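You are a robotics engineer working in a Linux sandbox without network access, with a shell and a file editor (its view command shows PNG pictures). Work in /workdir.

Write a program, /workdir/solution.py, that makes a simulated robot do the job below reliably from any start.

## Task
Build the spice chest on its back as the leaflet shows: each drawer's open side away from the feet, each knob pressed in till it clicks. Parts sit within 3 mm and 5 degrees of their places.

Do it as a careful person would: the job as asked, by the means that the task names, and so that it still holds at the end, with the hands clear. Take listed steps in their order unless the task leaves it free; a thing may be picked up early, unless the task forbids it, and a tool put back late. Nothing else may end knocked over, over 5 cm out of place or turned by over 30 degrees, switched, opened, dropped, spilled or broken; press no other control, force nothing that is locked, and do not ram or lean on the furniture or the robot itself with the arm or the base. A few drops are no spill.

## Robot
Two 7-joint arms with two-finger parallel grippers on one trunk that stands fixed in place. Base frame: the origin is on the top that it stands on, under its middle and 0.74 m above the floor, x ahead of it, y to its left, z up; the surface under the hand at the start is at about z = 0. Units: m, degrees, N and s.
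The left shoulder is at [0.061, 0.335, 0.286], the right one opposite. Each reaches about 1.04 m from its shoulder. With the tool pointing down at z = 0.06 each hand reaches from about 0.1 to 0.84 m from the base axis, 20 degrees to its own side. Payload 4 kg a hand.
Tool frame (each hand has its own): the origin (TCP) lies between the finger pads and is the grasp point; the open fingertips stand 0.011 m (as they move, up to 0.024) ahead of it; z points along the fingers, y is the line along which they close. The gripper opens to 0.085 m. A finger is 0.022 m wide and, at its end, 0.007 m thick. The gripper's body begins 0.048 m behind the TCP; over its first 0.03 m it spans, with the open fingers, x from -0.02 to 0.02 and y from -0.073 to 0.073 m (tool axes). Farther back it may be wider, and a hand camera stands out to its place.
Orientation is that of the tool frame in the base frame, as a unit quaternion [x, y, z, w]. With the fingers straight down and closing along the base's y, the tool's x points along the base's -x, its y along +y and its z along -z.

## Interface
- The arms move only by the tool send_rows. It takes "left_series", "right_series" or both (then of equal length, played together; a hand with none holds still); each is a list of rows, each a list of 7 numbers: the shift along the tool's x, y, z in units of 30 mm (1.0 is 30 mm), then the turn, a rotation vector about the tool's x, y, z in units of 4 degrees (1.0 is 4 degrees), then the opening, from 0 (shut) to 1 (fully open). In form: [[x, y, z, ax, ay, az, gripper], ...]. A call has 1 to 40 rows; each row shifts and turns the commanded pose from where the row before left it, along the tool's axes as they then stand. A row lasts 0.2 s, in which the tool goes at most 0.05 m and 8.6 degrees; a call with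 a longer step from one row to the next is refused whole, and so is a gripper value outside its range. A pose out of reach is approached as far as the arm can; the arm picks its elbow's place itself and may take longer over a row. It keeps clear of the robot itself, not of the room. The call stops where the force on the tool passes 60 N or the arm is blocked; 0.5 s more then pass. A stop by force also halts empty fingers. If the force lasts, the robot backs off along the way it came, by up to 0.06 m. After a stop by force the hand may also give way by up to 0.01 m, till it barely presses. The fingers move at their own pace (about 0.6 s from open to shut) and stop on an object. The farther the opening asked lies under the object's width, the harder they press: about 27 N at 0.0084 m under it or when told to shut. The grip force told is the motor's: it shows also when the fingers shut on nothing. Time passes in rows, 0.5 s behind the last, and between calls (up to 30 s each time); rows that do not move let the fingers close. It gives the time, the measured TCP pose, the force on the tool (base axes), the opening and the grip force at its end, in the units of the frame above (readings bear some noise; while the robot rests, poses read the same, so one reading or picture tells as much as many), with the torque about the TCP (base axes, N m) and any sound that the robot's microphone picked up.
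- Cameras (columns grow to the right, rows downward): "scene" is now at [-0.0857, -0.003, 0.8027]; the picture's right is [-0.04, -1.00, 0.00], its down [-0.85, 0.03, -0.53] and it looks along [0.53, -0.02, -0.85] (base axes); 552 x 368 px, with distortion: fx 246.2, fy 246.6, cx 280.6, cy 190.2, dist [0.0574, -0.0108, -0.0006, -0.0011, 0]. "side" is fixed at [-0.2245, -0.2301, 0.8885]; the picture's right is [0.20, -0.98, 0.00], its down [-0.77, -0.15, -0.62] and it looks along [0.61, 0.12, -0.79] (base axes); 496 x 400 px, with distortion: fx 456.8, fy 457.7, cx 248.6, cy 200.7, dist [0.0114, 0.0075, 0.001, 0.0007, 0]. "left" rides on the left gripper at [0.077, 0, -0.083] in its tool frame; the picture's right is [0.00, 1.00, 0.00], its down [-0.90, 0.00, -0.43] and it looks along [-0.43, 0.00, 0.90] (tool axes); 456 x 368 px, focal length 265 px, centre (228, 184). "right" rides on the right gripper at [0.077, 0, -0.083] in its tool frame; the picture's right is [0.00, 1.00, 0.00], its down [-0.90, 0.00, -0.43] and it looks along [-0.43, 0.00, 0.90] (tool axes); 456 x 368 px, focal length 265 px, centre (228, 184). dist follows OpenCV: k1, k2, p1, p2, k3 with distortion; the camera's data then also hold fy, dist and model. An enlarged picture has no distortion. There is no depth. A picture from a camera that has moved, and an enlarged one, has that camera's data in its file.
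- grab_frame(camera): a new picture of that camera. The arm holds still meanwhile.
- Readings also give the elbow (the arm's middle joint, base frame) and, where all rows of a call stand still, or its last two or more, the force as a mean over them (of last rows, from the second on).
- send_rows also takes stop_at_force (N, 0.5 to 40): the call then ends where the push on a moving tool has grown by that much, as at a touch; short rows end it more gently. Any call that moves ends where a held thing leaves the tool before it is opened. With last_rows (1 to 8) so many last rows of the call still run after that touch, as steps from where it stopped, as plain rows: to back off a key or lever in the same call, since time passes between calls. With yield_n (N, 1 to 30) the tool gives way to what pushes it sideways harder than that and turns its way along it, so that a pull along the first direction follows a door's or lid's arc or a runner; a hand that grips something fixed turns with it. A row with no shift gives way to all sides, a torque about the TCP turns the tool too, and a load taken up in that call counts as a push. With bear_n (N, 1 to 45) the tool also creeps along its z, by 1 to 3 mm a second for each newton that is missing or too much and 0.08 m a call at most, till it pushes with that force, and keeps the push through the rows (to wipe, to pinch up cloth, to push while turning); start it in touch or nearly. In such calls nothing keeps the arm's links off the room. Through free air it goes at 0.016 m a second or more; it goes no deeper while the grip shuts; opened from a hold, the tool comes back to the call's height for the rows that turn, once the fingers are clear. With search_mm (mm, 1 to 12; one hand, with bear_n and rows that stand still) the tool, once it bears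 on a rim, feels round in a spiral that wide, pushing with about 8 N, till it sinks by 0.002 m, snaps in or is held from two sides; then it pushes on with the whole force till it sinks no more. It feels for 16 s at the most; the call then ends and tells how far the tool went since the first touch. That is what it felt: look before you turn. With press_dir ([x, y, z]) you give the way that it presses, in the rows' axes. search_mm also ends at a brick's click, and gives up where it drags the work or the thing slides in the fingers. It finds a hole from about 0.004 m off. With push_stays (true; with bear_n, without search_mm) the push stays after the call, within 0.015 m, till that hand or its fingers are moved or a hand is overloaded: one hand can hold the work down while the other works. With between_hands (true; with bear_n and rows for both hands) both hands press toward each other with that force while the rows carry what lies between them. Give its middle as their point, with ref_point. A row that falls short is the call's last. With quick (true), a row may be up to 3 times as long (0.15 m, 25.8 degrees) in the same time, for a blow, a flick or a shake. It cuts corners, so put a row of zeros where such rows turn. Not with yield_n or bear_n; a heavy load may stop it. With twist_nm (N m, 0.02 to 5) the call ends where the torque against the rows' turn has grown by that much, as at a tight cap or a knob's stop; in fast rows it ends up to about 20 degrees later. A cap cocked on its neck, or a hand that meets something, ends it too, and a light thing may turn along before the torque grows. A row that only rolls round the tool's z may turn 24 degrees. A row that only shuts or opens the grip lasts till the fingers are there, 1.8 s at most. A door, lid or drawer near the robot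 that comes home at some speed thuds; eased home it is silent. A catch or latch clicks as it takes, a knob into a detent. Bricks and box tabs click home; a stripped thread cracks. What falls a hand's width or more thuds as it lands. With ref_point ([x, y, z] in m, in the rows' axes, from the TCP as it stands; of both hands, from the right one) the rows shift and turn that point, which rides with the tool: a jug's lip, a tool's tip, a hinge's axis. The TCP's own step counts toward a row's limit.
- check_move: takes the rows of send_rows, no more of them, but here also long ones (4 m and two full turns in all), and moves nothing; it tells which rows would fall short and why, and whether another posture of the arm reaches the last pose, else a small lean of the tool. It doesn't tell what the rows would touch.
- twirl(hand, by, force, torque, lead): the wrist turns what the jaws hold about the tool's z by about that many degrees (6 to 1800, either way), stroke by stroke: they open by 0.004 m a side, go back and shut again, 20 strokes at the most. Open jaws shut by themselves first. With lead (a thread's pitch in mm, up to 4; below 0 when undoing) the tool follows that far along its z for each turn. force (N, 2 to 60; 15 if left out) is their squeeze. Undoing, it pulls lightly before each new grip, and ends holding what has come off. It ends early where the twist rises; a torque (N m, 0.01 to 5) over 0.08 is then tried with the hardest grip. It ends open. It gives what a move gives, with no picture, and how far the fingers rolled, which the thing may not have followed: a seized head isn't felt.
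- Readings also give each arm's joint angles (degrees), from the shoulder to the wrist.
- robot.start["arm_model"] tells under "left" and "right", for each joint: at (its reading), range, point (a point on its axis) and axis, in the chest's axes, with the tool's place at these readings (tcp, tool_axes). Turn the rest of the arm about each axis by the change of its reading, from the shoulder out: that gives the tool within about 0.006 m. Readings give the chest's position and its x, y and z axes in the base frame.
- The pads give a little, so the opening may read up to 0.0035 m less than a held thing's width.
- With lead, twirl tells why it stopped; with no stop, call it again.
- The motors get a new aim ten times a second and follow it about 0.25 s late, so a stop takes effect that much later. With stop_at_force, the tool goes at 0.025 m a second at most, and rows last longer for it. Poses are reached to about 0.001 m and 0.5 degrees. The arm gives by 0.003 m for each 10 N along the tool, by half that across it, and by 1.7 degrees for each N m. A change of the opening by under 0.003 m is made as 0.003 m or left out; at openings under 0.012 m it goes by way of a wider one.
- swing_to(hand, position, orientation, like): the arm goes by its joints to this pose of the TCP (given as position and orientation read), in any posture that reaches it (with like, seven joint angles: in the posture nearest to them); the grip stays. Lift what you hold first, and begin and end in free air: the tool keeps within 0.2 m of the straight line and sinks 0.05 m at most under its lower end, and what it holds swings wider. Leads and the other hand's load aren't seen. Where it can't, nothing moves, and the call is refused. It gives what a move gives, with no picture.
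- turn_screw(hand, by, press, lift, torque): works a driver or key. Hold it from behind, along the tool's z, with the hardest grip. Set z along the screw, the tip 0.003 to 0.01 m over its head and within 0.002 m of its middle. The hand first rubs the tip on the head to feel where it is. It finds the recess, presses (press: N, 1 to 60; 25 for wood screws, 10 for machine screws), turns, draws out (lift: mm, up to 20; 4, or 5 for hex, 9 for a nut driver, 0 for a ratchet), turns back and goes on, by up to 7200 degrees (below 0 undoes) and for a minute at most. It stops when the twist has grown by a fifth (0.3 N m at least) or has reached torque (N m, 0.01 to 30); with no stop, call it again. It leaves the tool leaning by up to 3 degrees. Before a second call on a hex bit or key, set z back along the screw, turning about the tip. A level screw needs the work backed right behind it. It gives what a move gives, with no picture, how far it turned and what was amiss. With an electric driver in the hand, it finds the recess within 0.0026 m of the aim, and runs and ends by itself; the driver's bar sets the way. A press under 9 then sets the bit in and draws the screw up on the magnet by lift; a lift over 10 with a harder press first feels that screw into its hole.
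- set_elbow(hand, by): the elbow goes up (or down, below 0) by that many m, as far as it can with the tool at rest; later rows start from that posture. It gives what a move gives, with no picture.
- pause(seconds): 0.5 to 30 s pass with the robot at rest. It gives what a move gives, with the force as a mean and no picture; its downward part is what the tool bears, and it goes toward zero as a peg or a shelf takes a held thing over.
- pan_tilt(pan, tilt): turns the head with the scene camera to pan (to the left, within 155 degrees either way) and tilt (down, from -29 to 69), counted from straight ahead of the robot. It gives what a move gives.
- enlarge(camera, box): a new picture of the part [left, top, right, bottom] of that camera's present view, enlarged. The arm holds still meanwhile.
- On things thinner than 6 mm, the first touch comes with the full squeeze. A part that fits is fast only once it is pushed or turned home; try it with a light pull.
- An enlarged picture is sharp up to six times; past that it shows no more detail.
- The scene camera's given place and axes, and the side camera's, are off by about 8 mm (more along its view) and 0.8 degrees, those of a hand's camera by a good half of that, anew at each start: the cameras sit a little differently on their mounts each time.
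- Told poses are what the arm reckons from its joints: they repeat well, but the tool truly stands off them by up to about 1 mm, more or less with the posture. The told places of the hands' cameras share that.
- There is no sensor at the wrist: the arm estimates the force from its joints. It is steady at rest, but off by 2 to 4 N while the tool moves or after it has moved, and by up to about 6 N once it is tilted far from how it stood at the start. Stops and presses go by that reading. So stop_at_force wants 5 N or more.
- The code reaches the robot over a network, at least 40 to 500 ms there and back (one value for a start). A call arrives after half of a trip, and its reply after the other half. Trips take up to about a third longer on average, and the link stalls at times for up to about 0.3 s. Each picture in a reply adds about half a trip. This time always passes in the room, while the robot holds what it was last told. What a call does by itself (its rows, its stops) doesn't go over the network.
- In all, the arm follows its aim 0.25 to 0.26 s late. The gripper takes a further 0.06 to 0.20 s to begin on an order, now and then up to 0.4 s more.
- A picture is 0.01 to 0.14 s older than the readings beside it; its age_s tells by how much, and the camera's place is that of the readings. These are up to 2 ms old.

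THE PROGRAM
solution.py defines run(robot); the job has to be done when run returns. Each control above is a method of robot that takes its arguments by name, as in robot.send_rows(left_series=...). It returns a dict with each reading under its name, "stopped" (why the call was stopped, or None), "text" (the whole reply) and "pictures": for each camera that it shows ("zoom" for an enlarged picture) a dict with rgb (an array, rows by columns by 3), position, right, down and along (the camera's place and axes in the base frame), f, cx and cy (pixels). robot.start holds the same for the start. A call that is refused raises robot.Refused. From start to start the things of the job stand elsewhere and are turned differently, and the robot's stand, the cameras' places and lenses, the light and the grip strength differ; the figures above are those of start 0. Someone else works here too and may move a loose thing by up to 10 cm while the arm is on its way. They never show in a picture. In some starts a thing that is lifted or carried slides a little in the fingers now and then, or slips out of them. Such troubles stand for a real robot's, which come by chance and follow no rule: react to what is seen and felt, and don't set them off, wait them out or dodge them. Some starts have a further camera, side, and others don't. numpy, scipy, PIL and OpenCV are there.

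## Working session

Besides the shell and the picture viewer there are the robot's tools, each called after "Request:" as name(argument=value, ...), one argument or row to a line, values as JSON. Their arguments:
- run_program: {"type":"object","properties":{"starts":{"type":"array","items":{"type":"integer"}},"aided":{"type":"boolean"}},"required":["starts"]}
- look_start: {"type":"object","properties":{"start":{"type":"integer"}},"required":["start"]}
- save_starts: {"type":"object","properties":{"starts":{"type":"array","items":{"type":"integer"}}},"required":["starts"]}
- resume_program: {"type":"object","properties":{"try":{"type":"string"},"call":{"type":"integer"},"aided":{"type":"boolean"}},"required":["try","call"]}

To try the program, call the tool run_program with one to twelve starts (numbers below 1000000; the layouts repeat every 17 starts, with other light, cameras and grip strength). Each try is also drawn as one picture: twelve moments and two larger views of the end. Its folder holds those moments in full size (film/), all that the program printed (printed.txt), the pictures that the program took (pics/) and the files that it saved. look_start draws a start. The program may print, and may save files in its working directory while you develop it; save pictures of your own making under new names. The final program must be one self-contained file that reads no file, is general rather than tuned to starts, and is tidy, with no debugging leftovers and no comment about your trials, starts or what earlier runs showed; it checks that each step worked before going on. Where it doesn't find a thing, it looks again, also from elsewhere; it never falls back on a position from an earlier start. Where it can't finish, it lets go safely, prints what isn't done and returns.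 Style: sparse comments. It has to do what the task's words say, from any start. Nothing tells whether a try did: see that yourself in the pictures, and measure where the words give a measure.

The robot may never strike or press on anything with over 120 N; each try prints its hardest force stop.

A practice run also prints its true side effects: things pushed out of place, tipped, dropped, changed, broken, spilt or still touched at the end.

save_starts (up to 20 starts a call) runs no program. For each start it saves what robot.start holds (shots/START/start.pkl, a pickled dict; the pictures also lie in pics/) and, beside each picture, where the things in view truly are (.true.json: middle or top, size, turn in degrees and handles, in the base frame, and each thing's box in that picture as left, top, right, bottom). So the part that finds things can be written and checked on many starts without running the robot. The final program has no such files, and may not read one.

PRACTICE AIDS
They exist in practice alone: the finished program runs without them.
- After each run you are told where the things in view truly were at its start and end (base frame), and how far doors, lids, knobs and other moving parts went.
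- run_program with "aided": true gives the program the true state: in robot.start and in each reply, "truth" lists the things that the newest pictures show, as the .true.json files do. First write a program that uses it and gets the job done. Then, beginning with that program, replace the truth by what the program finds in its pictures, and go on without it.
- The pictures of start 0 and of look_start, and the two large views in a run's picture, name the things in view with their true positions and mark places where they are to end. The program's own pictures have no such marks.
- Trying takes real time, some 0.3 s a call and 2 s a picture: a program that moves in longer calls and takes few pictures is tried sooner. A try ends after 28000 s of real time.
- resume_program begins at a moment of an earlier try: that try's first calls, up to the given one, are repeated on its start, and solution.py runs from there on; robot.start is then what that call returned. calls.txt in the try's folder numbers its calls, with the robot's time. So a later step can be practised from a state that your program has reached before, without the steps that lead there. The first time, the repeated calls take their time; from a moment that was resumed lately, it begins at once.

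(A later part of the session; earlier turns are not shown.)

Request:
run_program(
  starts=[44,45,46,47,48,49,50,51,52,53],
)

```text
start 44: the program ran to its end; ended at 1712 s after 795 calls; force stops 0; side effects: none; picture: runs/035_start44/film.png
truly, at the start (base frame, m): spice chest carcass middle [0.293, 0.261, 0.047], turned -4.0 degrees; single groove shelf middle [0.348, 0.53, 0.046], turned -94.0 degrees; double groove shelf middle [0.39, 0.526, 0.046], turned -94.0 degrees; wide divider middle [0.31, 0.578, 0.046], turned -94.0 degrees; narrow divider middle [0.303, 0.488, 0.046], turned -94.0 degrees; long drawer box middle [0.214, -0.136, 0.04], turned 146.0 degrees; deep drawer box middle [0.103, 0.144, 0.04], turned -35.0 degrees; deep drawer box middle [0.24, 0.082, 0.04], turned 174.0 degrees; shallow drawer box middle [0.353, 0.013, 0.04], turned 10.0 degrees; shallow drawer box middle [0.575, -0.085, 0.04], turned 164.0 degrees; turned walnut knob middle [0.131, 0.454, 0.008], turned -70.0 degrees; turned walnut knob middle [0.426, 0.332, 0.008], turned 138.0 degrees; turned walnut knob middle [0.086, 0.211, 0.008], turned -175.0 degrees; turned walnut knob middle [0.458, 0.519, 0.008], turned 22.0 degrees; turned walnut knob middle [0.19, 0.576, 0.008], turned 141.0 degrees; turned walnut knob middle [0.133, 0.281, 0.008], turned 92.0 degrees
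truly, at the end (base frame, m): spice chest carcass middle [0.292, 0.261, 0.047], turned -4.0 degrees; single groove shelf middle [0.292, 0.248, 0.046], turned -3.0 degrees; double groove shelf middle [0.295, 0.299, 0.046], turned -4.0 degrees; wide divider middle [0.294, 0.274, 0.046], turned -94.0 degrees; narrow divider middle [0.297, 0.321, 0.046], turned 87.0 degrees; long drawer box middle [0.29, 0.218, 0.046], turned -3.0 degrees; deep drawer box middle [0.337, 0.271, 0.046], turned -3.0 degrees; deep drawer box middle [0.249, 0.277, 0.046], turned -4.0 degrees; shallow drawer box middle [0.253, 0.325, 0.046], turned -4.0 degrees; shallow drawer box middle [0.34, 0.319, 0.046], turned -4.0 degrees; turned walnut knob middle [0.337, 0.271, 0.093], turned -33.0 degrees; turned walnut knob middle [0.333, 0.215, 0.093], turned -34.0 degrees; turned walnut knob middle [0.249, 0.277, 0.093], turned 30.0 degrees; turned walnut knob middle [0.34, 0.319, 0.093], turned -64.0 degrees; turned walnut knob middle [0.253, 0.325, 0.093], turned -168.0 degrees; turned walnut knob middle [0.246, 0.221, 0.093], turned -19.0 degrees
clock 1711.5 calls 795 pictures 144 MB 216

start 45: the program ran to its end; ended at 1423 s after 708 calls; force stops 0; side effects: none; picture: runs/035_start45/film.png
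truly, at the start (base frame, m): spice chest carcass middle [0.474, -0.12, 0.047], turned -90.0 degrees; single groove shelf middle [0.241, -0.026, 0.046], turned 3.0 degrees; double groove shelf middle [0.239, 0.016, 0.046], turned 3.0 degrees; wide divider middle [0.199, -0.07, 0.046], turned 3.0 degrees; narrow divider middle [0.289, -0.065, 0.046], turned 3.0 degrees; long drawer box middle [0.667, -0.269, 0.04], turned -107.0 degrees; deep drawer box middle [0.793, -0.153, 0.04], turned -63.0 degrees; deep drawer box middle [0.685, -0.101, 0.04], turned -31.0 degrees; shallow drawer box middle [0.72, 0.037, 0.04], turned 83.0 degrees; shallow drawer box middle [0.866, 0.053, 0.04], turned -104.0 degrees; turned walnut knob middle [0.281, -0.205, 0.008], turned -164.0 degrees; turned walnut knob middle [0.407, 0.079, 0.008], turned -161.0 degrees; turned walnut knob middle [0.558, 0.091, 0.008], turned -32.0 degrees; turned walnut knob middle [0.158, -0.16, 0.008], turned 26.0 degrees; turned walnut knob middle [0.204, -0.24, 0.008], turned -81.0 degrees; turned walnut knob middle [0.182, 0.08, 0.008], turned -1.0 degrees
truly, at the end (base frame, m): spice chest carcass middle [0.474, -0.12, 0.047], turned -90.0 degrees; single groove shelf middle [0.461, -0.12, 0.046], turned -90.0 degrees; double groove shelf middle [0.513, -0.12, 0.046], turned 90.0 degrees; wide divider middle [0.487, -0.12, 0.046], turned 180.0 degrees; narrow divider middle [0.535, -0.12, 0.046], turned 180.0 degrees; long drawer box middle [0.431, -0.12, 0.046], turned -90.0 degrees; deep drawer box middle [0.487, -0.163, 0.046], turned -90.0 degrees; deep drawer box middle [0.487, -0.077, 0.046], turned -90.0 degrees; shallow drawer box middle [0.535, -0.077, 0.046], turned -90.0 degrees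; shallow drawer box middle [0.535, -0.164, 0.046], turned -90.0 degrees; turned walnut knob middle [0.431, -0.163, 0.093], turned 118.0 degrees; turned walnut knob middle [0.432, -0.076, 0.093], turned -135.0 degrees; turned walnut knob middle [0.487, -0.077, 0.093], turned -121.0 degrees; turned walnut knob middle [0.535, -0.164, 0.093], turned -165.0 degrees; turned walnut knob middle [0.487, -0.163, 0.093], turned 29.0 degrees; turned walnut knob middle [0.535, -0.077, 0.093], turned 36.0 degrees
clock 1423.0 calls 707 pictures 135 MB 229

start 46: the program ran to its end; ended at 1423 s after 688 calls; force stops 0; side effects: none; picture: runs/035_start46/film.png
truly, at the start (base frame, m): spice chest carcass middle [0.152, 0.15, 0.047], turned -87.0 degrees; single groove shelf middle [0.318, 0.431, 0.046], turned -87.0 degrees; double groove shelf middle [0.36, 0.433, 0.046], turned -87.0 degrees; wide divider middle [0.274, 0.474, 0.046], turned -87.0 degrees; narrow divider middle [0.278, 0.384, 0.046], turned -87.0 degrees; long drawer box middle [0.216, -0.071, 0.04], turned -173.0 degrees; deep drawer box middle [0.368, 0.182, 0.04], turned -29.0 degrees; deep drawer box middle [0.488, -0.248, 0.04], turned -90.0 degrees; shallow drawer box middle [0.377, -0.092, 0.04], turned 151.0 degrees; shallow drawer box middle [0.397, 0.02, 0.04], turned 91.0 degrees; turned walnut knob middle [0.143, 0.368, 0.008], turned 178.0 degrees; turned walnut knob middle [0.427, 0.386, 0.008], turned -106.0 degrees; turned walnut knob middle [0.14, 0.319, 0.008], turned 134.0 degrees; turned walnut knob middle [0.44, 0.263, 0.008], turned 93.0 degrees; turned walnut knob middle [0.1, 0.466, 0.008], turned 111.0 degrees; turned walnut knob middle [0.406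, 0.341, 0.008], turned 149.0 degrees
truly, at the end (base frame, m): spice chest carcass middle [0.153, 0.152, 0.047], turned -87.0 degrees; single groove shelf middle [0.139, 0.151, 0.046], turned -87.0 degrees; double groove shelf middle [0.191, 0.154, 0.046], turned -87.0 degrees; wide divider middle [0.165, 0.153, 0.046], turned -177.0 degrees; narrow divider middle [0.213, 0.155, 0.046], turned -177.0 degrees; long drawer box middle [0.109, 0.15, 0.046], turned -87.0 degrees; deep drawer box middle [0.163, 0.196, 0.046], turned -87.0 degrees; deep drawer box middle [0.167, 0.11, 0.046], turned -87.0 degrees; shallow drawer box middle [0.215, 0.112, 0.046], turned -87.0 degrees; shallow drawer box middle [0.211, 0.198, 0.046], turned -87.0 degrees; turned walnut knob middle [0.111, 0.107, 0.093], turned 49.0 degrees; turned walnut knob middle [0.215, 0.112, 0.093], turned -72.0 degrees; turned walnut knob middle [0.107, 0.194, 0.093], turned -56.0 degrees; turned walnut knob middle [0.167, 0.11, 0.093], turned -72.0 degrees; turned walnut knob middle [0.163, 0.196, 0.093], turned -72.0 degrees; turned walnut knob middle [0.211, 0.198, 0.093], turned 18.0 degrees
clock 1422.6 calls 688 pictures 121 MB 251

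start 47: the program ran to its end; ended at 1213 s after 623 calls; force stops 0; side effects: none; picture: runs/035_start47/film.png
truly, at the start (base frame, m): spice chest carcass middle [0.279, 0.119, 0.047], turned -91.0 degrees; single groove shelf middle [0.335, 0.4, 0.046], turned -89.0 degrees; double groove shelf middle [0.377, 0.4, 0.046], turned -89.0 degrees; wide divider middle [0.293, 0.444, 0.046], turned -89.0 degrees; narrow divider middle [0.294, 0.354, 0.046], turned -89.0 degrees; long drawer box middle [0.275, -0.247, 0.04], turned -59.0 degrees; deep drawer box middle [0.234, -0.044, 0.04], turned 40.0 degrees; deep drawer box middle [0.478, -0.261, 0.04], turned -16.0 degrees; shallow drawer box middle [0.443, -0.06, 0.04], turned 83.0 degrees; shallow drawer box middle [0.444, 0.056, 0.04], turned -58.0 degrees; turned walnut knob middle [0.444, 0.262, 0.008], turned -55.0 degrees; turned walnut knob middle [0.143, 0.234, 0.008], turned 70.0 degrees; turned walnut knob middle [0.152, 0.518, 0.008], turned -143.0 degrees; turned walnut knob middle [0.377, 0.262, 0.008], turned -61.0 degrees; turned walnut knob middle [0.453, 0.394, 0.008], turned -74.0 degrees; turned walnut knob middle [0.243, 0.482, 0.009], turned -125.0 degrees
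truly, at the end (base frame, m): spice chest carcass middle [0.28, 0.119, 0.047], turned -91.0 degrees; single groove shelf middle [0.266, 0.119, 0.046], turned -91.0 degrees; double groove shelf middle [0.318, 0.118, 0.046], turned -91.0 degrees; wide divider middle [0.292, 0.118, 0.046], turned -1.0 degrees; narrow divider middle [0.34, 0.118, 0.046], turned 0.0 degrees; long drawer box middle [0.236, 0.119, 0.046], turned -91.0 degrees; deep drawer box middle [0.293, 0.162, 0.046], turned -91.0 degrees; deep drawer box middle [0.292, 0.075, 0.046], turned -91.0 degrees; shallow drawer box middle [0.34, 0.075, 0.046], turned -91.0 degrees; shallow drawer box middle [0.341, 0.162, 0.046], turned -91.0 degrees; turned walnut knob middle [0.293, 0.162, 0.093], turned -47.0 degrees; turned walnut knob middle [0.237, 0.163, 0.093], turned -61.0 degrees; turned walnut knob middle [0.34, 0.075, 0.093], turned -60.0 degrees; turned walnut knob middle [0.236, 0.076, 0.093], turned 45.0 degrees; turned walnut knob middle [0.292, 0.075, 0.093], turned -66.0 degrees; turned walnut knob middle [0.341, 0.162, 0.093], turned -44.0 degrees
clock 1212.7 calls 623 pictures 117 MB 218

start 48: the program ran to its end; ended at 1356 s after 629 calls; force stops 0; side effects: none; picture: runs/035_start48/film.png
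truly, at the start (base frame, m): spice chest carcass middle [0.28, 0.235, 0.047], turned -89.0 degrees; single groove shelf middle [0.339, 0.481, 0.046], turned -86.0 degrees; double groove shelf middle [0.381, 0.483, 0.046], turned -86.0 degrees; wide divider middle [0.294, 0.523, 0.046], turned -86.0 degrees; narrow divider middle [0.3, 0.433, 0.046], turned -86.0 degrees; long drawer box middle [0.209, 0.01, 0.04], turned 93.0 degrees; deep drawer box middle [0.301, -0.075, 0.04], turned -44.0 degrees; deep drawer box middle [0.318, -0.219, 0.04], turned 92.0 degrees; shallow drawer box middle [0.456, 0.123, 0.04], turned 54.0 degrees; shallow drawer box middle [0.429, -0.136, 0.04], turned -109.0 degrees; turned walnut knob middle [0.2, 0.386, 0.008], turned -67.0 degrees; turned walnut knob middle [0.127, 0.204, 0.008], turned -59.0 degrees; turned walnut knob middle [0.171, 0.61, 0.008], turned 18.0 degrees; turned walnut knob middle [0.46, 0.389, 0.008], turned 167.0 degrees; turned walnut knob middle [0.075, 0.518, 0.008], turned -179.0 degrees; turned walnut knob middle [0.512, 0.316, 0.008], turned 16.0 degrees
truly, at the end (base frame, m): spice chest carcass middle [0.28, 0.235, 0.047], turned -89.0 degrees; single groove shelf middle [0.267, 0.235, 0.046], turned -89.0 degrees; double groove shelf middle [0.319, 0.236, 0.046], turned -89.0 degrees; wide divider middle [0.292, 0.236, 0.046], turned 1.0 degrees; narrow divider middle [0.341, 0.236, 0.046], turned 1.0 degrees; long drawer box middle [0.237, 0.235, 0.046], turned -89.0 degrees; deep drawer box middle [0.292, 0.279, 0.046], turned -89.0 degrees; deep drawer box middle [0.294, 0.192, 0.046], turned -89.0 degrees; shallow drawer box middle [0.341, 0.279, 0.046], turned -89.0 degrees; shallow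 drawer box middle [0.342, 0.192, 0.046], turned -89.0 degrees; turned walnut knob middle [0.236, 0.278, 0.093], turned -59.0 degrees; turned walnut knob middle [0.238, 0.191, 0.093], turned -60.0 degrees; turned walnut knob middle [0.342, 0.192, 0.093], turned 120.0 degrees; turned walnut knob middle [0.292, 0.279, 0.093], turned -23.0 degrees; turned walnut knob middle [0.341, 0.279, 0.093], turned -30.0 degrees; turned walnut knob middle [0.294, 0.192, 0.093], turned -44.0 degrees
clock 1355.5 calls 629 pictures 117 MB 210

start 49: the program ran to its end; ended at 1639 s after 604 calls; force stops 0; side effects: none; picture: runs/035_start49/film.png
truly, at the start (base frame, m): spice chest carcass middle [0.293, 0.227, 0.047], turned -90.0 degrees; single groove shelf middle [0.315, 0.507, 0.046], turned -90.0 degrees; double groove shelf middle [0.357, 0.507, 0.046], turned -90.0 degrees; wide divider middle [0.273, 0.552, 0.046], turned -90.0 degrees; narrow divider middle [0.273, 0.462, 0.046], turned -90.0 degrees; long drawer box middle [0.16, -0.058, 0.04], turned -101.0 degrees; deep drawer box middle [0.343, 0.02, 0.04], turned 113.0 degrees; deep drawer box middle [0.313, -0.089, 0.04], turned 40.0 degrees; shallow drawer box middle [0.468, 0.238, 0.04], turned -159.0 degrees; shallow drawer box middle [0.5, -0.129, 0.04], turned 148.0 degrees; turned walnut knob middle [0.493, 0.327, 0.008], turned 17.0 degrees; turned walnut knob middle [0.198, 0.369, 0.008], turned 41.0 degrees; turned walnut knob middle [0.428, 0.444, 0.008], turned -12.0 degrees; turned walnut knob middle [0.193, 0.424, 0.008], turned 168.0 degrees; turned walnut knob middle [0.14, 0.16, 0.008], turned 83.0 degrees; leaflet middle [0.636, 0.223, 0.133], turned -90.0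 degrees
truly, at the end (base frame, m): spice chest carcass middle [0.218, 0.024, 0.047], turned -56.0 degrees; single groove shelf middle [0.208, 0.017, 0.046], turned -56.0 degrees; double groove shelf middle [0.256, 0.016, 0.091], turned -59.0 degrees; wide divider middle [0.272, 0.552, 0.046], turned -90.0 degrees; narrow divider middle [0.273, 0.462, 0.046], turned -90.0 degrees; long drawer box middle [0.112, -0.075, 0.04], turned -73.0 degrees; deep drawer box middle [0.354, -0.065, 0.04], turned 132.0 degrees; deep drawer box middle [0.309, -0.108, 0.04], turned 37.0 degrees; shallow drawer box middle [0.468, 0.238, 0.04], turned -159.0 degrees; shallow drawer box middle [0.5, -0.129, 0.04], turned 148.0 degrees; turned walnut knob middle [0.133, 0.417, 0.008], turned 39.0 degrees; turned walnut knob middle [0.493, 0.327, 0.008], turned 17.0 degrees; turned walnut knob middle [0.198, 0.369, 0.008], turned 41.0 degrees; turned walnut knob middle [0.428, 0.444, 0.008], turned -12.0 degrees; turned walnut knob middle [0.193, 0.424, 0.008], turned 168.0 degrees; turned walnut knob middle [0.14, 0.16, 0.008], turned 83.0 degrees
Trouble(f'a {shape.name} is not in its place' + ''.join(f': {last}' for last in troubles[-1:]))
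<run_path>.Trouble: a double groove shelf is not in its place: a double groove shelf is not to be found

clock 1638.5 calls 603 pictures 147 MB 291

start 50: the program ran to its end; ended at 1420 s after 626 calls; force stops 0; side effects: none; picture: runs/035_start50/film.png
truly, at the start (base frame, m): spice chest carcass middle [0.296, 0.23, 0.047], turned -90.0 degrees; single groove shelf middle [0.355, 0.494, 0.046], turned -93.0 degrees; double groove shelf middle [0.397, 0.492, 0.046], turned -93.0 degrees; wide divider middle [0.316, 0.541, 0.046], turned -93.0 degrees; narrow divider middle [0.311, 0.451, 0.046], turned -93.0 degrees; long drawer box middle [0.235, -0.077, 0.04], turned -105.0 degrees; deep drawer box middle [0.408, 0.061, 0.04], turned 140.0 degrees; deep drawer box middle [0.45, -0.058, 0.04], turned -133.0 degrees; shallow drawer box middle [0.131, 0.07, 0.04], turned 35.0 degrees; shallow drawer box middle [0.361, -0.214, 0.04], turned 80.0 degrees; turned walnut knob middle [0.211, 0.413, 0.008], turned -171.0 degrees; turned walnut knob middle [0.127, 0.487, 0.008], turned 60.0 degrees; turned walnut knob middle [0.451, 0.406, 0.008], turned -177.0 degrees; turned walnut knob middle [0.414, 0.271, 0.008], turned 98.0 degrees; turned walnut knob middle [0.15, 0.224, 0.008], turned -22.0 degrees; turned walnut knob middle [0.416, 0.359, 0.008], turned 149.0 degrees
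truly, at the end (base frame, m): spice chest carcass middle [0.296, 0.23, 0.047], turned -90.0 degrees; single groove shelf middle [0.282, 0.23, 0.046], turned -90.0 degrees; double groove shelf middle [0.334, 0.23, 0.046], turned -90.0 degrees; wide divider middle [0.308, 0.23, 0.046], turned 0.0 degrees; narrow divider middle [0.356, 0.23, 0.046], turned 0.0 degrees; long drawer box middle [0.253, 0.23, 0.046], turned -90.0 degrees; deep drawer box middle [0.309, 0.273, 0.046], turned -90.0 degrees; deep drawer box middle [0.309, 0.187, 0.046], turned -90.0 degrees; shallow drawer box middle [0.356, 0.273, 0.046], turned -90.0 degrees; shallow drawer box middle [0.356, 0.186, 0.046], turned -90.0 degrees; turned walnut knob middle [0.309, 0.187, 0.093], turned 157.0 degrees; turned walnut knob middle [0.356, 0.186, 0.093], turned 30.0 degrees; turned walnut knob middle [0.356, 0.273, 0.093], turned -30.0 degrees; turned walnut knob middle [0.253, 0.186, 0.093], turned -44.0 degrees; turned walnut knob middle [0.253, 0.273, 0.093], turned -30.0 degrees; turned walnut knob middle [0.309, 0.273, 0.093], turned -31.0 degrees
clock 1419.3 calls 626 pictures 118 MB 218

start 51: the program ran to its end; ended at 1544 s after 724 calls; force stops 0; side effects: none; picture: runs/035_start51/film.png
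truly, at the start (base frame, m): spice chest carcass middle [0.444, 0.035, 0.047], turned 84.0 degrees; single groove shelf middle [0.176, 0.049, 0.046], turned 5.0 degrees; double groove shelf middle [0.172, 0.091, 0.046], turned 5.0 degrees; wide divider middle [0.135, 0.003, 0.046], turned 5.0 degrees; narrow divider middle [0.225, 0.012, 0.046], turned 5.0 degrees; long drawer box middle [0.807, 0.195, 0.04], turned -110.0 degrees; deep drawer box middle [0.681, -0.026, 0.04], turned 61.0 degrees; deep drawer box middle [0.819, -0.051, 0.04], turned 167.0 degrees; shallow drawer box middle [0.641, 0.07, 0.04], turned -178.0 degrees; shallow drawer box middle [0.655, -0.161, 0.04], turned -10.0 degrees; turned walnut knob middle [0.327, -0.124, 0.008], turned -148.0 degrees; turned walnut knob middle [0.136, -0.179, 0.008], turned -98.0 degrees; turned walnut knob middle [0.404, -0.197, 0.008], turned -27.0 degrees; turned walnut knob middle [0.286, -0.066, 0.008], turned -134.0 degrees; turned walnut knob middle [0.222, 0.157, 0.008], turned -122.0 degrees; turned walnut knob middle [0.096, -0.159, 0.008], turned -6.0 degrees
truly, at the end (base frame, m): spice chest carcass middle [0.444, 0.035, 0.047], turned 84.0 degrees; single groove shelf middle [0.458, 0.034, 0.046], turned 84.0 degrees; double groove shelf middle [0.406, 0.039, 0.046], turned 84.0 degrees; wide divider middle [0.432, 0.037, 0.046], turned -6.0 degrees; narrow divider middle [0.384, 0.042, 0.046], turned -6.0 degrees; long drawer box middle [0.487, 0.031, 0.046], turned 84.0 degrees; deep drawer box middle [0.427, -0.007, 0.046], turned 84.0 degrees; deep drawer box middle [0.436, 0.08, 0.046], turned 84.0 degrees; shallow drawer box middle [0.379, -0.001, 0.046], turned 84.0 degrees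; shallow drawer box middle [0.389, 0.084, 0.046], turned 84.0 degrees; turned walnut knob middle [0.483, -0.013, 0.093], turned -96.0 degrees; turned walnut knob middle [0.379, -0.001, 0.093], turned 9.0 degrees; turned walnut knob middle [0.427, -0.007, 0.093], turned -6.0 degrees; turned walnut knob middle [0.492, 0.074, 0.093], turned -6.0 degrees; turned walnut knob middle [0.436, 0.08, 0.093], turned -51.0 degrees; turned walnut knob middle [0.389, 0.084, 0.093], turned -52.0 degrees
clock 1543.7 calls 724 pictures 121 MB 293

start 52: the program ran to its end; ended at 1489 s after 638 calls; force stops 0; side effects: none; picture: runs/035_start52/film.png
truly, at the start (base frame, m): spice chest carcass middle [0.47, -0.004, 0.047], turned 0.0 degrees; single groove shelf middle [0.182, 0.079, 0.046], turned -15.0 degrees; double groove shelf middle [0.193, 0.12, 0.046], turned -15.0 degrees; wide divider middle [0.128, 0.05, 0.046], turned -15.0 degrees; narrow divider middle [0.215, 0.027, 0.046], turned -15.0 degrees; long drawer box middle [0.696, -0.022, 0.04], turned -59.0 degrees; deep drawer box middle [0.851, -0.115, 0.04], turned 149.0 degrees; deep drawer box middle [0.726, -0.234, 0.04], turned -102.0 degrees; shallow drawer box middle [0.431, -0.217, 0.04], turned -96.0 degrees; shallow drawer box middle [0.884, 0.048, 0.04], turned -76.0 degrees; turned walnut knob middle [0.335, 0.092, 0.008], turned -139.0 degrees; turned walnut knob middle [0.362, -0.19, 0.008], turned -152.0 degrees; turned walnut knob middle [0.108, -0.088, 0.008], turned -152.0 degrees; turned walnut knob middle [0.305, -0.065, 0.009], turned 157.0 degrees; turned walnut knob middle [0.32, -0.153, 0.008], turned 38.0 degrees; turned walnut knob middle [0.273, -0.216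, 0.008], turned -130.0 degrees
truly, at the end (base frame, m): spice chest carcass middle [0.47, -0.005, 0.047], turned 0.0 degrees; single groove shelf middle [0.47, -0.019, 0.046], turned 0.0 degrees; double groove shelf middle [0.47, 0.033, 0.046], turned 0.0 degrees; wide divider middle [0.47, 0.007, 0.046], turned -90.0 degrees; narrow divider middle [0.47, 0.055, 0.046], turned -90.0 degrees; long drawer box middle [0.471, -0.049, 0.046], turned 0.0 degrees; deep drawer box middle [0.514, 0.008, 0.046], turned 0.0 degrees; deep drawer box middle [0.427, 0.007, 0.046], turned 0.0 degrees; shallow drawer box middle [0.427, 0.055, 0.046], turned 0.0 degrees; shallow drawer box middle [0.514, 0.056, 0.046], turned 0.0 degrees; turned walnut knob middle [0.427, 0.007, 0.093], turned -60.0 degrees; turned walnut knob middle [0.514, -0.048, 0.093], turned 90.0 degrees; turned walnut knob middle [0.514, 0.056, 0.093], turned 89.0 degrees; turned walnut knob middle [0.427, -0.049, 0.093], turned 1.0 degrees; turned walnut knob middle [0.514, 0.008, 0.093], turned -16.0 degrees; turned walnut knob middle [0.427, 0.055, 0.093], turned -30.0 degrees
clock 1488.7 calls 638 pictures 118 MB 212

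start 53: the program ran to its end; ended at 1632 s after 695 calls; force stops 0; side effects: none; picture: runs/035_start53/film.png
truly, at the start (base frame, m): spice chest carcass middle [0.207, 0.16, 0.047], turned 7.0 degrees; single groove shelf middle [0.435, 0.497, 0.046], turned -82.0 degrees; double groove shelf middle [0.477, 0.502, 0.046], turned -82.0 degrees; wide divider middle [0.387, 0.536, 0.046], turned -82.0 degrees; narrow divider middle [0.399, 0.447, 0.046], turned -82.0 degrees; long drawer box middle [0.175, -0.058, 0.04], turned -104.0 degrees; deep drawer box middle [0.41, 0.113, 0.04], turned 93.0 degrees; deep drawer box middle [0.288, -0.04, 0.04], turned -69.0 degrees; shallow drawer box middle [0.438, -0.05, 0.04], turned 11.0 degrees; shallow drawer box middle [0.375, -0.21, 0.04], turned -78.0 degrees; turned walnut knob middle [0.157, 0.543, 0.008], turned 94.0 degrees; turned walnut knob middle [0.239, 0.361, 0.008], turned -5.0 degrees; turned walnut knob middle [0.385, 0.303, 0.008], turned -56.0 degrees; turned walnut knob middle [0.105, 0.511, 0.008], turned 74.0 degrees; turned walnut knob middle [0.122, 0.423, 0.008], turned -37.0 degrees; turned walnut knob middle [0.377, 0.357, 0.008], turned 131.0 degrees
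truly, at the end (base frame, m): spice chest carcass middle [0.207, 0.16, 0.047], turned 7.0 degrees; single groove shelf middle [0.208, 0.146, 0.046], turned 7.0 degrees; double groove shelf middle [0.202, 0.198, 0.046], turned -173.0 degrees; wide divider middle [0.205, 0.172, 0.046], turned -83.0 degrees; narrow divider middle [0.199, 0.22, 0.046], turned -83.0 degrees; long drawer box middle [0.212, 0.117, 0.046], turned 7.0 degrees; deep drawer box middle [0.249, 0.178, 0.046], turned 7.0 degrees; deep drawer box middle [0.162, 0.167, 0.046], turned 7.0 degrees; shallow drawer box middle [0.157, 0.215, 0.046], turned 7.0 degrees; shallow drawer box middle [0.242, 0.225, 0.046], turned 7.0 degrees; turned walnut knob middle [0.242, 0.225, 0.093], turned -37.0 degrees; turned walnut knob middle [0.169, 0.111, 0.093], turned 67.0 degrees; turned walnut knob middle [0.255, 0.122, 0.093], turned -67.0 degrees; turned walnut knob middle [0.157, 0.215, 0.093], turned 22.0 degrees; turned walnut knob middle [0.162, 0.167, 0.093], turned -68.0 degrees; turned walnut knob middle [0.249, 0.178, 0.093], turned -54.0 degrees
clock 1631.6 calls 695 pictures 121 MB 203
```

```bash
cd /workdir && awk '/step 1$/,0' runs/035_start49/log.txt | head -60 | cut -c1-260
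```

```text
[136 251s] step 1
[136 251s] plan double groove shelf left 0.0 1.0  
[144 272s] sight 0.6707 0.0 [ 0.68  0.33 -0.05  0.01  0.    0.53]
[145 274s] near 0 [0.   0.07 0.4 ] [-0.08 -0.09 -0.14]
[147 277s] grip 0.008 0.008 [ 0.02 -0.05  0.2   0.   -0.17  0.02]
[157 303s] chest 0.9712 [296.97 225.94  -0.58] -90.3005
[158 303s] chest 0.9813 [296.9  226.87  -0.12] -90.4136
[158 303s] hold 2 0.9366 [ 0.94  0.83 -1.21  0.22 -0.04  0.21] 0.9366
[161 305s] chest 0.9823 [297.04 225.95  -0.36] -90.3732
[162 305s] chest 0.9437 [296.94 226.84  -0.01] -90.398
[162 305s] hold 2 0.8427 [ 0.14 -0.09 -0.08  0.07 -0.08  0.02] 0.8427
[163 307s] near 0 [-0.44 -0.2  -0.09] [-0.22 -0.21  0.05]
  call 164 send_rows stopped in row 15 (left hand): the force on the tool changed by as much as was asked; the commanded pose now lies on the row's line, as far along as the tool got
[164 311s] down -4.8198 [-1.1  0.8 -0.6]
[165 312s] down -6.1198 [-4.1  2.4  6.3]
[166 312s] chest 0.9589 [296.69 225.69  -0.06] -90.3337
[167 312s] chest 0.983 [296.98 226.85  -0.15] -90.4065
[167 312s] hold 2 0.8095 [-0.44  0.76  0.22  0.33  0.17  0.16] 0.8095
  call 168 send_rows stopped in row 6 (left hand): the force on the tool changed by as much as was asked; the commanded pose now lies on the row's line, as far along as the tool got
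[168 315s] down -0.002 [ 1.08  0.29 59.98] [-0.1 -0.2 -0.9]
  call 169 send_rows stopped in row 3 (left hand): the force on the tool changed by as much as was asked; the commanded pose now lies on the row's line, as far along as the tool got
[169 316s] down -0.002 [ 0.78  0.49 59.88] [ 0.1  0.6 -0.8]
[172 319s] chest 0.9795 [299.38 220.67  -0.44] -90.9003
[173 319s] chest 0.9836 [299.11 221.38  -0.09] -91.0181
[173 319s] home 0.303 [ 0.09 -0.2  -0.8   0.01  0.59 -0.29]
[194 366s] review [0.34 0.23 0.11] double groove shelf
[194 366s] retrace carcass 0.5751 True
[194 366s] retrace shallow drawer 0.5789 True
[194 366s] block 0.0 None
[194 366s] home 0.3647 [-0.36  0.16  0.02  0.    0.38 -0.34]
[194 366s] seek double groove shelf ([337.0, 222.0, 108.0], 89, 6) 0.8136 0.0 4.9853
[194 366s] plan double groove shelf left 4.4033 1.0 stopover 
[199 398s] sight 0.8598 0.0 [-0.52  0.88  0.13  0.37 -0.33 -0.09]
[200 399s] near 0 [ 0.07  0.15 -0.36] [ 0.24 -0.12 -0.16]
[202 403s] grip 0.008 0.008 [ 0.14  0.3   0.02  0.06 -0.11  0.23]
[210 418s] hold 2 0.6569 [-2.23  0.15  0.18 -0.02  1.88 -0.39] 0.6569
  call 214 send_rows stopped in row 8 (left hand): the force on the tool changed by as much as was asked; the commanded pose now lies on the row's line, as far along as the tool got
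[214 426s] set down [ 0.84 -1.56 15.07] [-2.5  0.7 -0.2]
[216 428s] plan double groove shelf left 0.0 1.0  
[222 440s] sight 0.3314 0.0 [-6.14  1.36  0.    0.   -0.    0.28]
[222 440s] TROUBLE a double groove shelf is not where it was
[236 464s] review [0.25 0.03 0.04] double groove shelf
[236 464s] retrace carcass 0.2482 True
[236 464s] retrace long drawer 0.2726 True
[236 464s] retrace deep drawer 0.2456 False
[236 464s] retrace deep drawer 0.3522 True
[236 464s] block 0.0 None
[236 464s] seek double groove shelf ([247.0, 34.0, 75.0], 124, 81) 0.5229 0.0 5.0
[236 464s] seek deep drawer ([352.0, -92.0, 130.0], -13, 53) 0.2795 0.096 3.25
[256 530s] review [0.14 0.06 0.02] double groove shelf
[256 530s] retrace carcass 0.3223 True
[256 530s] retrace long drawer 0.2789 True
[256 530s] retrace long drawer 0.4797 True
[256 530s] block 0.0 None
[256 530s] seek double groove shelf ([242.0, 34.0, 89.0], 124, 80) 0.5383 0.0 4.8971
[256 530s] seek knob ([207.0, 49.0, 76.0], -148, 13) 0.4012
[256 530s] seek knob ([203.0, 65.0, 70.0], 151, 51) 0.3251
[256 530s] seek knob ([221.0, 106.0, 78.0], 108, 65) 0.3032
[256 530s] seek knob ([263.0, 76.0, 89.0], 61, 88) 0.3902
[256 530s] seek knob ([211.0, 97.0, 83.0], -112, 16) 0.3736
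```

```bash
cd /workdir && ./br.sh 035_start4{4,5,6,7,8} 035_start5{0,1,2,3} | grep -v -E "plan knob.*1.0 stopover|^[0-9/]+ home 0.[6-9]|^last|block 0.0" | cut -c1-130
```

```text
== 035_start44
244/4 hold 2 0.8659 [-0.55  0.52 -5.79  0.09 -0.28  0.23] 0.3571
275/5 sight 0.2089 0.9531 [-13.14  12.26   0.    -0.01   0.    -5.5 ]
275/5 TROUBLE a deep drawer is not where it was
291/5 review [0.24 0.08 0.04] deep drawer
398/8 hold 1 0.75 [-0.9   0.49 -6.6   0.03  0.06  0.23] 0.4889
424/9 TROUBLE the right hand did not get hold of a knob
448/9 review [0.13 0.28 0.01] knob
448/9 seek knob ([130.0, 278.0, 2.0], 144, 36) 0.698
448/9 seek knob ([86.0, 211.0, 8.0], -31, 74) 0.9642
448/9 seek knob ([292.0, 303.0, 90.0], 0, 64) 0.4125
448/9 seek knob ([291.0, 309.0, 91.0], -173, 79) 0.3634
448/9 seek knob ([290.0, 270.0, 91.0], 160, 67) 0.309
448/9 seek knob ([317.0, 161.0, 51.0], -57, 115) 0.4266
448/9 seek knob ([199.0, 355.0, 45.0], -26, 13) 0.4983
448/9 seek knob ([198.0, 357.0, 72.0], 86, 147) 0.3229
579/11 sight 1.0 0.0 [-0.05 13.31 -2.06 -2.9   0.88 -0.55]
639/12 down -0.5984 [ 0.2  1.  -0.5]
665/13 TROUBLE the left hand did not get hold of a knob
678/13 review [0.19 0.58 0.01] knob
678/13 seek knob ([190.0, 577.0, 8.0], -103, 76) 0.9538
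692/13 TROUBLE the left hand did not get hold of a knob
705/13 review [0.19 0.58 0.01] knob
705/13 seek knob ([160.0, 536.0, 9.0], 129, 76) 0.9608
754/13 thumb [0.98 1.88 0.75] [-1.2 -1.8 16.4] 
== 035_start45
420/9 down -1.3272 [ 0.4 -1.   1.4]
450/10 sight 0.0 1.0 [ 0.62  2.   -2.93  0.   -0.   -0.  ]
450/10 TROUBLE a knob is not where it was
465/10 review [0.44 0.07 0.01] knob
465/10 seek knob ([479.0, 50.0, 15.0], -94, 149) 0.9533
465/10 seek knob ([559.0, 92.0, 7.0], -84, 76) 0.9187
498/10 sight 0.9951 0.0 [-0.22  4.28 -2.46 -8.21  0.56 -1.79]
REFUSED swing_to it found no way there; nothing moved
597/13 TROUBLE the left hand did not get hold of a knob
621/13 review [ 0.16 -0.16  0.01] knob
621/13 seek knob ([159.0, -160.0, 7.0], 160, 73) 0.6769
621/13 seek knob ([341.0, -173.0, 92.0], -110, 68) 0.2284
== 035_start46
140/1 hold 2 0.5534 [ 0.36 -0.04 -0.38 -0.04  0.01  0.08] 0.5534
224/3 home 0.561 [-0.18  0.25  0.06 -0.01  0.15 -0.02]
401/9 sight 1.0 0.0 [-0.24  4.56 -1.94 -3.98  0.23 -0.83]
417/9 down 0.3384 [ 0.7 -1.7  1.8]
636/13 down -1.9773 [ 1.8 -0.9 -0.2]
637/13 down -1.9773 [ 1.5 -2.3  6.6]
== 035_start47
90/0 hold 2 0.6176 [-0.97  0.02 -1.15 -0.05  0.01  0.28] 0.6176
549/12 down -1.5291 [-1.3  1.3  1.5]
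== 035_start48
== 035_start50
358/8 hold 1 0.8201 [ 0.93 -0.59 -3.54  0.22 -0.9  -0.02] 0.8201
593/14 sight 1.0 0.0 [ 0.08  4.97 -2.27 -4.54  0.43 -0.96]
== 035_start51
223/4 plan long drawer left 6.0 1.0 stopover 
== 035_start52
276/6 plan deep drawer right 3.0 1.0 stopover 
354/7 home 1.0 [-0.26 -0.32 -2.46  0.01 -0.53  0.17]
365/8 TROUBLE the left hand cannot bring the shallow drawer to its place
468/10 down -1.6581 [0.  0.1 3.5]
469/10 down -1.6581 [-1.5 -0.6 11.8]
== 035_start53
130/1 hold 2 0.8697 [-3.75  0.41 -0.71  0.16 -0.14 -0.25] 0.6534
227/4 sight 0.1648 0.8953 [ -7.44 -11.39  -0.    -0.    -0.01  -4.53]
227/4 TROUBLE a long drawer is not where it was
246/4 review [ 0.18 -0.06  0.04] long drawer
```

```bash
cd /workdir; ls; wc -l src/*; ls runs/035_start49 runs/035_start49/film
```

```text
br.sh
build.sh
core.py
dev.py
dev_resume
dev_truth
ed.py
ef.py
final.py
hook_trials.py
kin.py
lg.sh
log.txt
m2.py
m3.py
m4.py
m5.py
m6.py
m_carc.py
mock.py
mont.py
pics
probe_lib.py
rec.py
runs
shots
solution.py
src
src_018
start0
summ.py
t_a.py
t_b.py
t_block.py
t_cal.py
t_det.py
t_div.py
t_dr.py
t_dr2.py
t_escape.py
t_fall.py
t_feas.py
t_feas2.py
t_k.py
t_kn.py
t_knobs.py
t_mock.py
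t_plan.py
t_plan2.py
t_prep.py
t_route.py
t_scene.py
t_seek.py
t_sight.py
t_state.py
t_tmp.py
tail_collect.py
tail_dev.py
tail_final.py
vv.py
   135 src/a_geom.py
   221 src/b_shapes.py
   158 src/c_arm.py
   269 src/d_vision.py
   284 src/e_rig.py
   183 src/f_find.py
   209 src/f_search.py
   311 src/g_survey.py
   253 src/h_grip.py
   386 src/i_build.py
  2409 total
runs/035_start49:
calls.txt
film
film.png
log.txt
pics
printed.txt
solution.py
states.pkl
views.pkl

runs/035_start49/film:
00_0s.png
01_51s.png
02_90s.png
03_150s.png
04_248s.png
05_347s.png
06_558s.png
07_735s.png
08_908s.png
09_1123s.png
10_1364s.png
11_1639s.png
```

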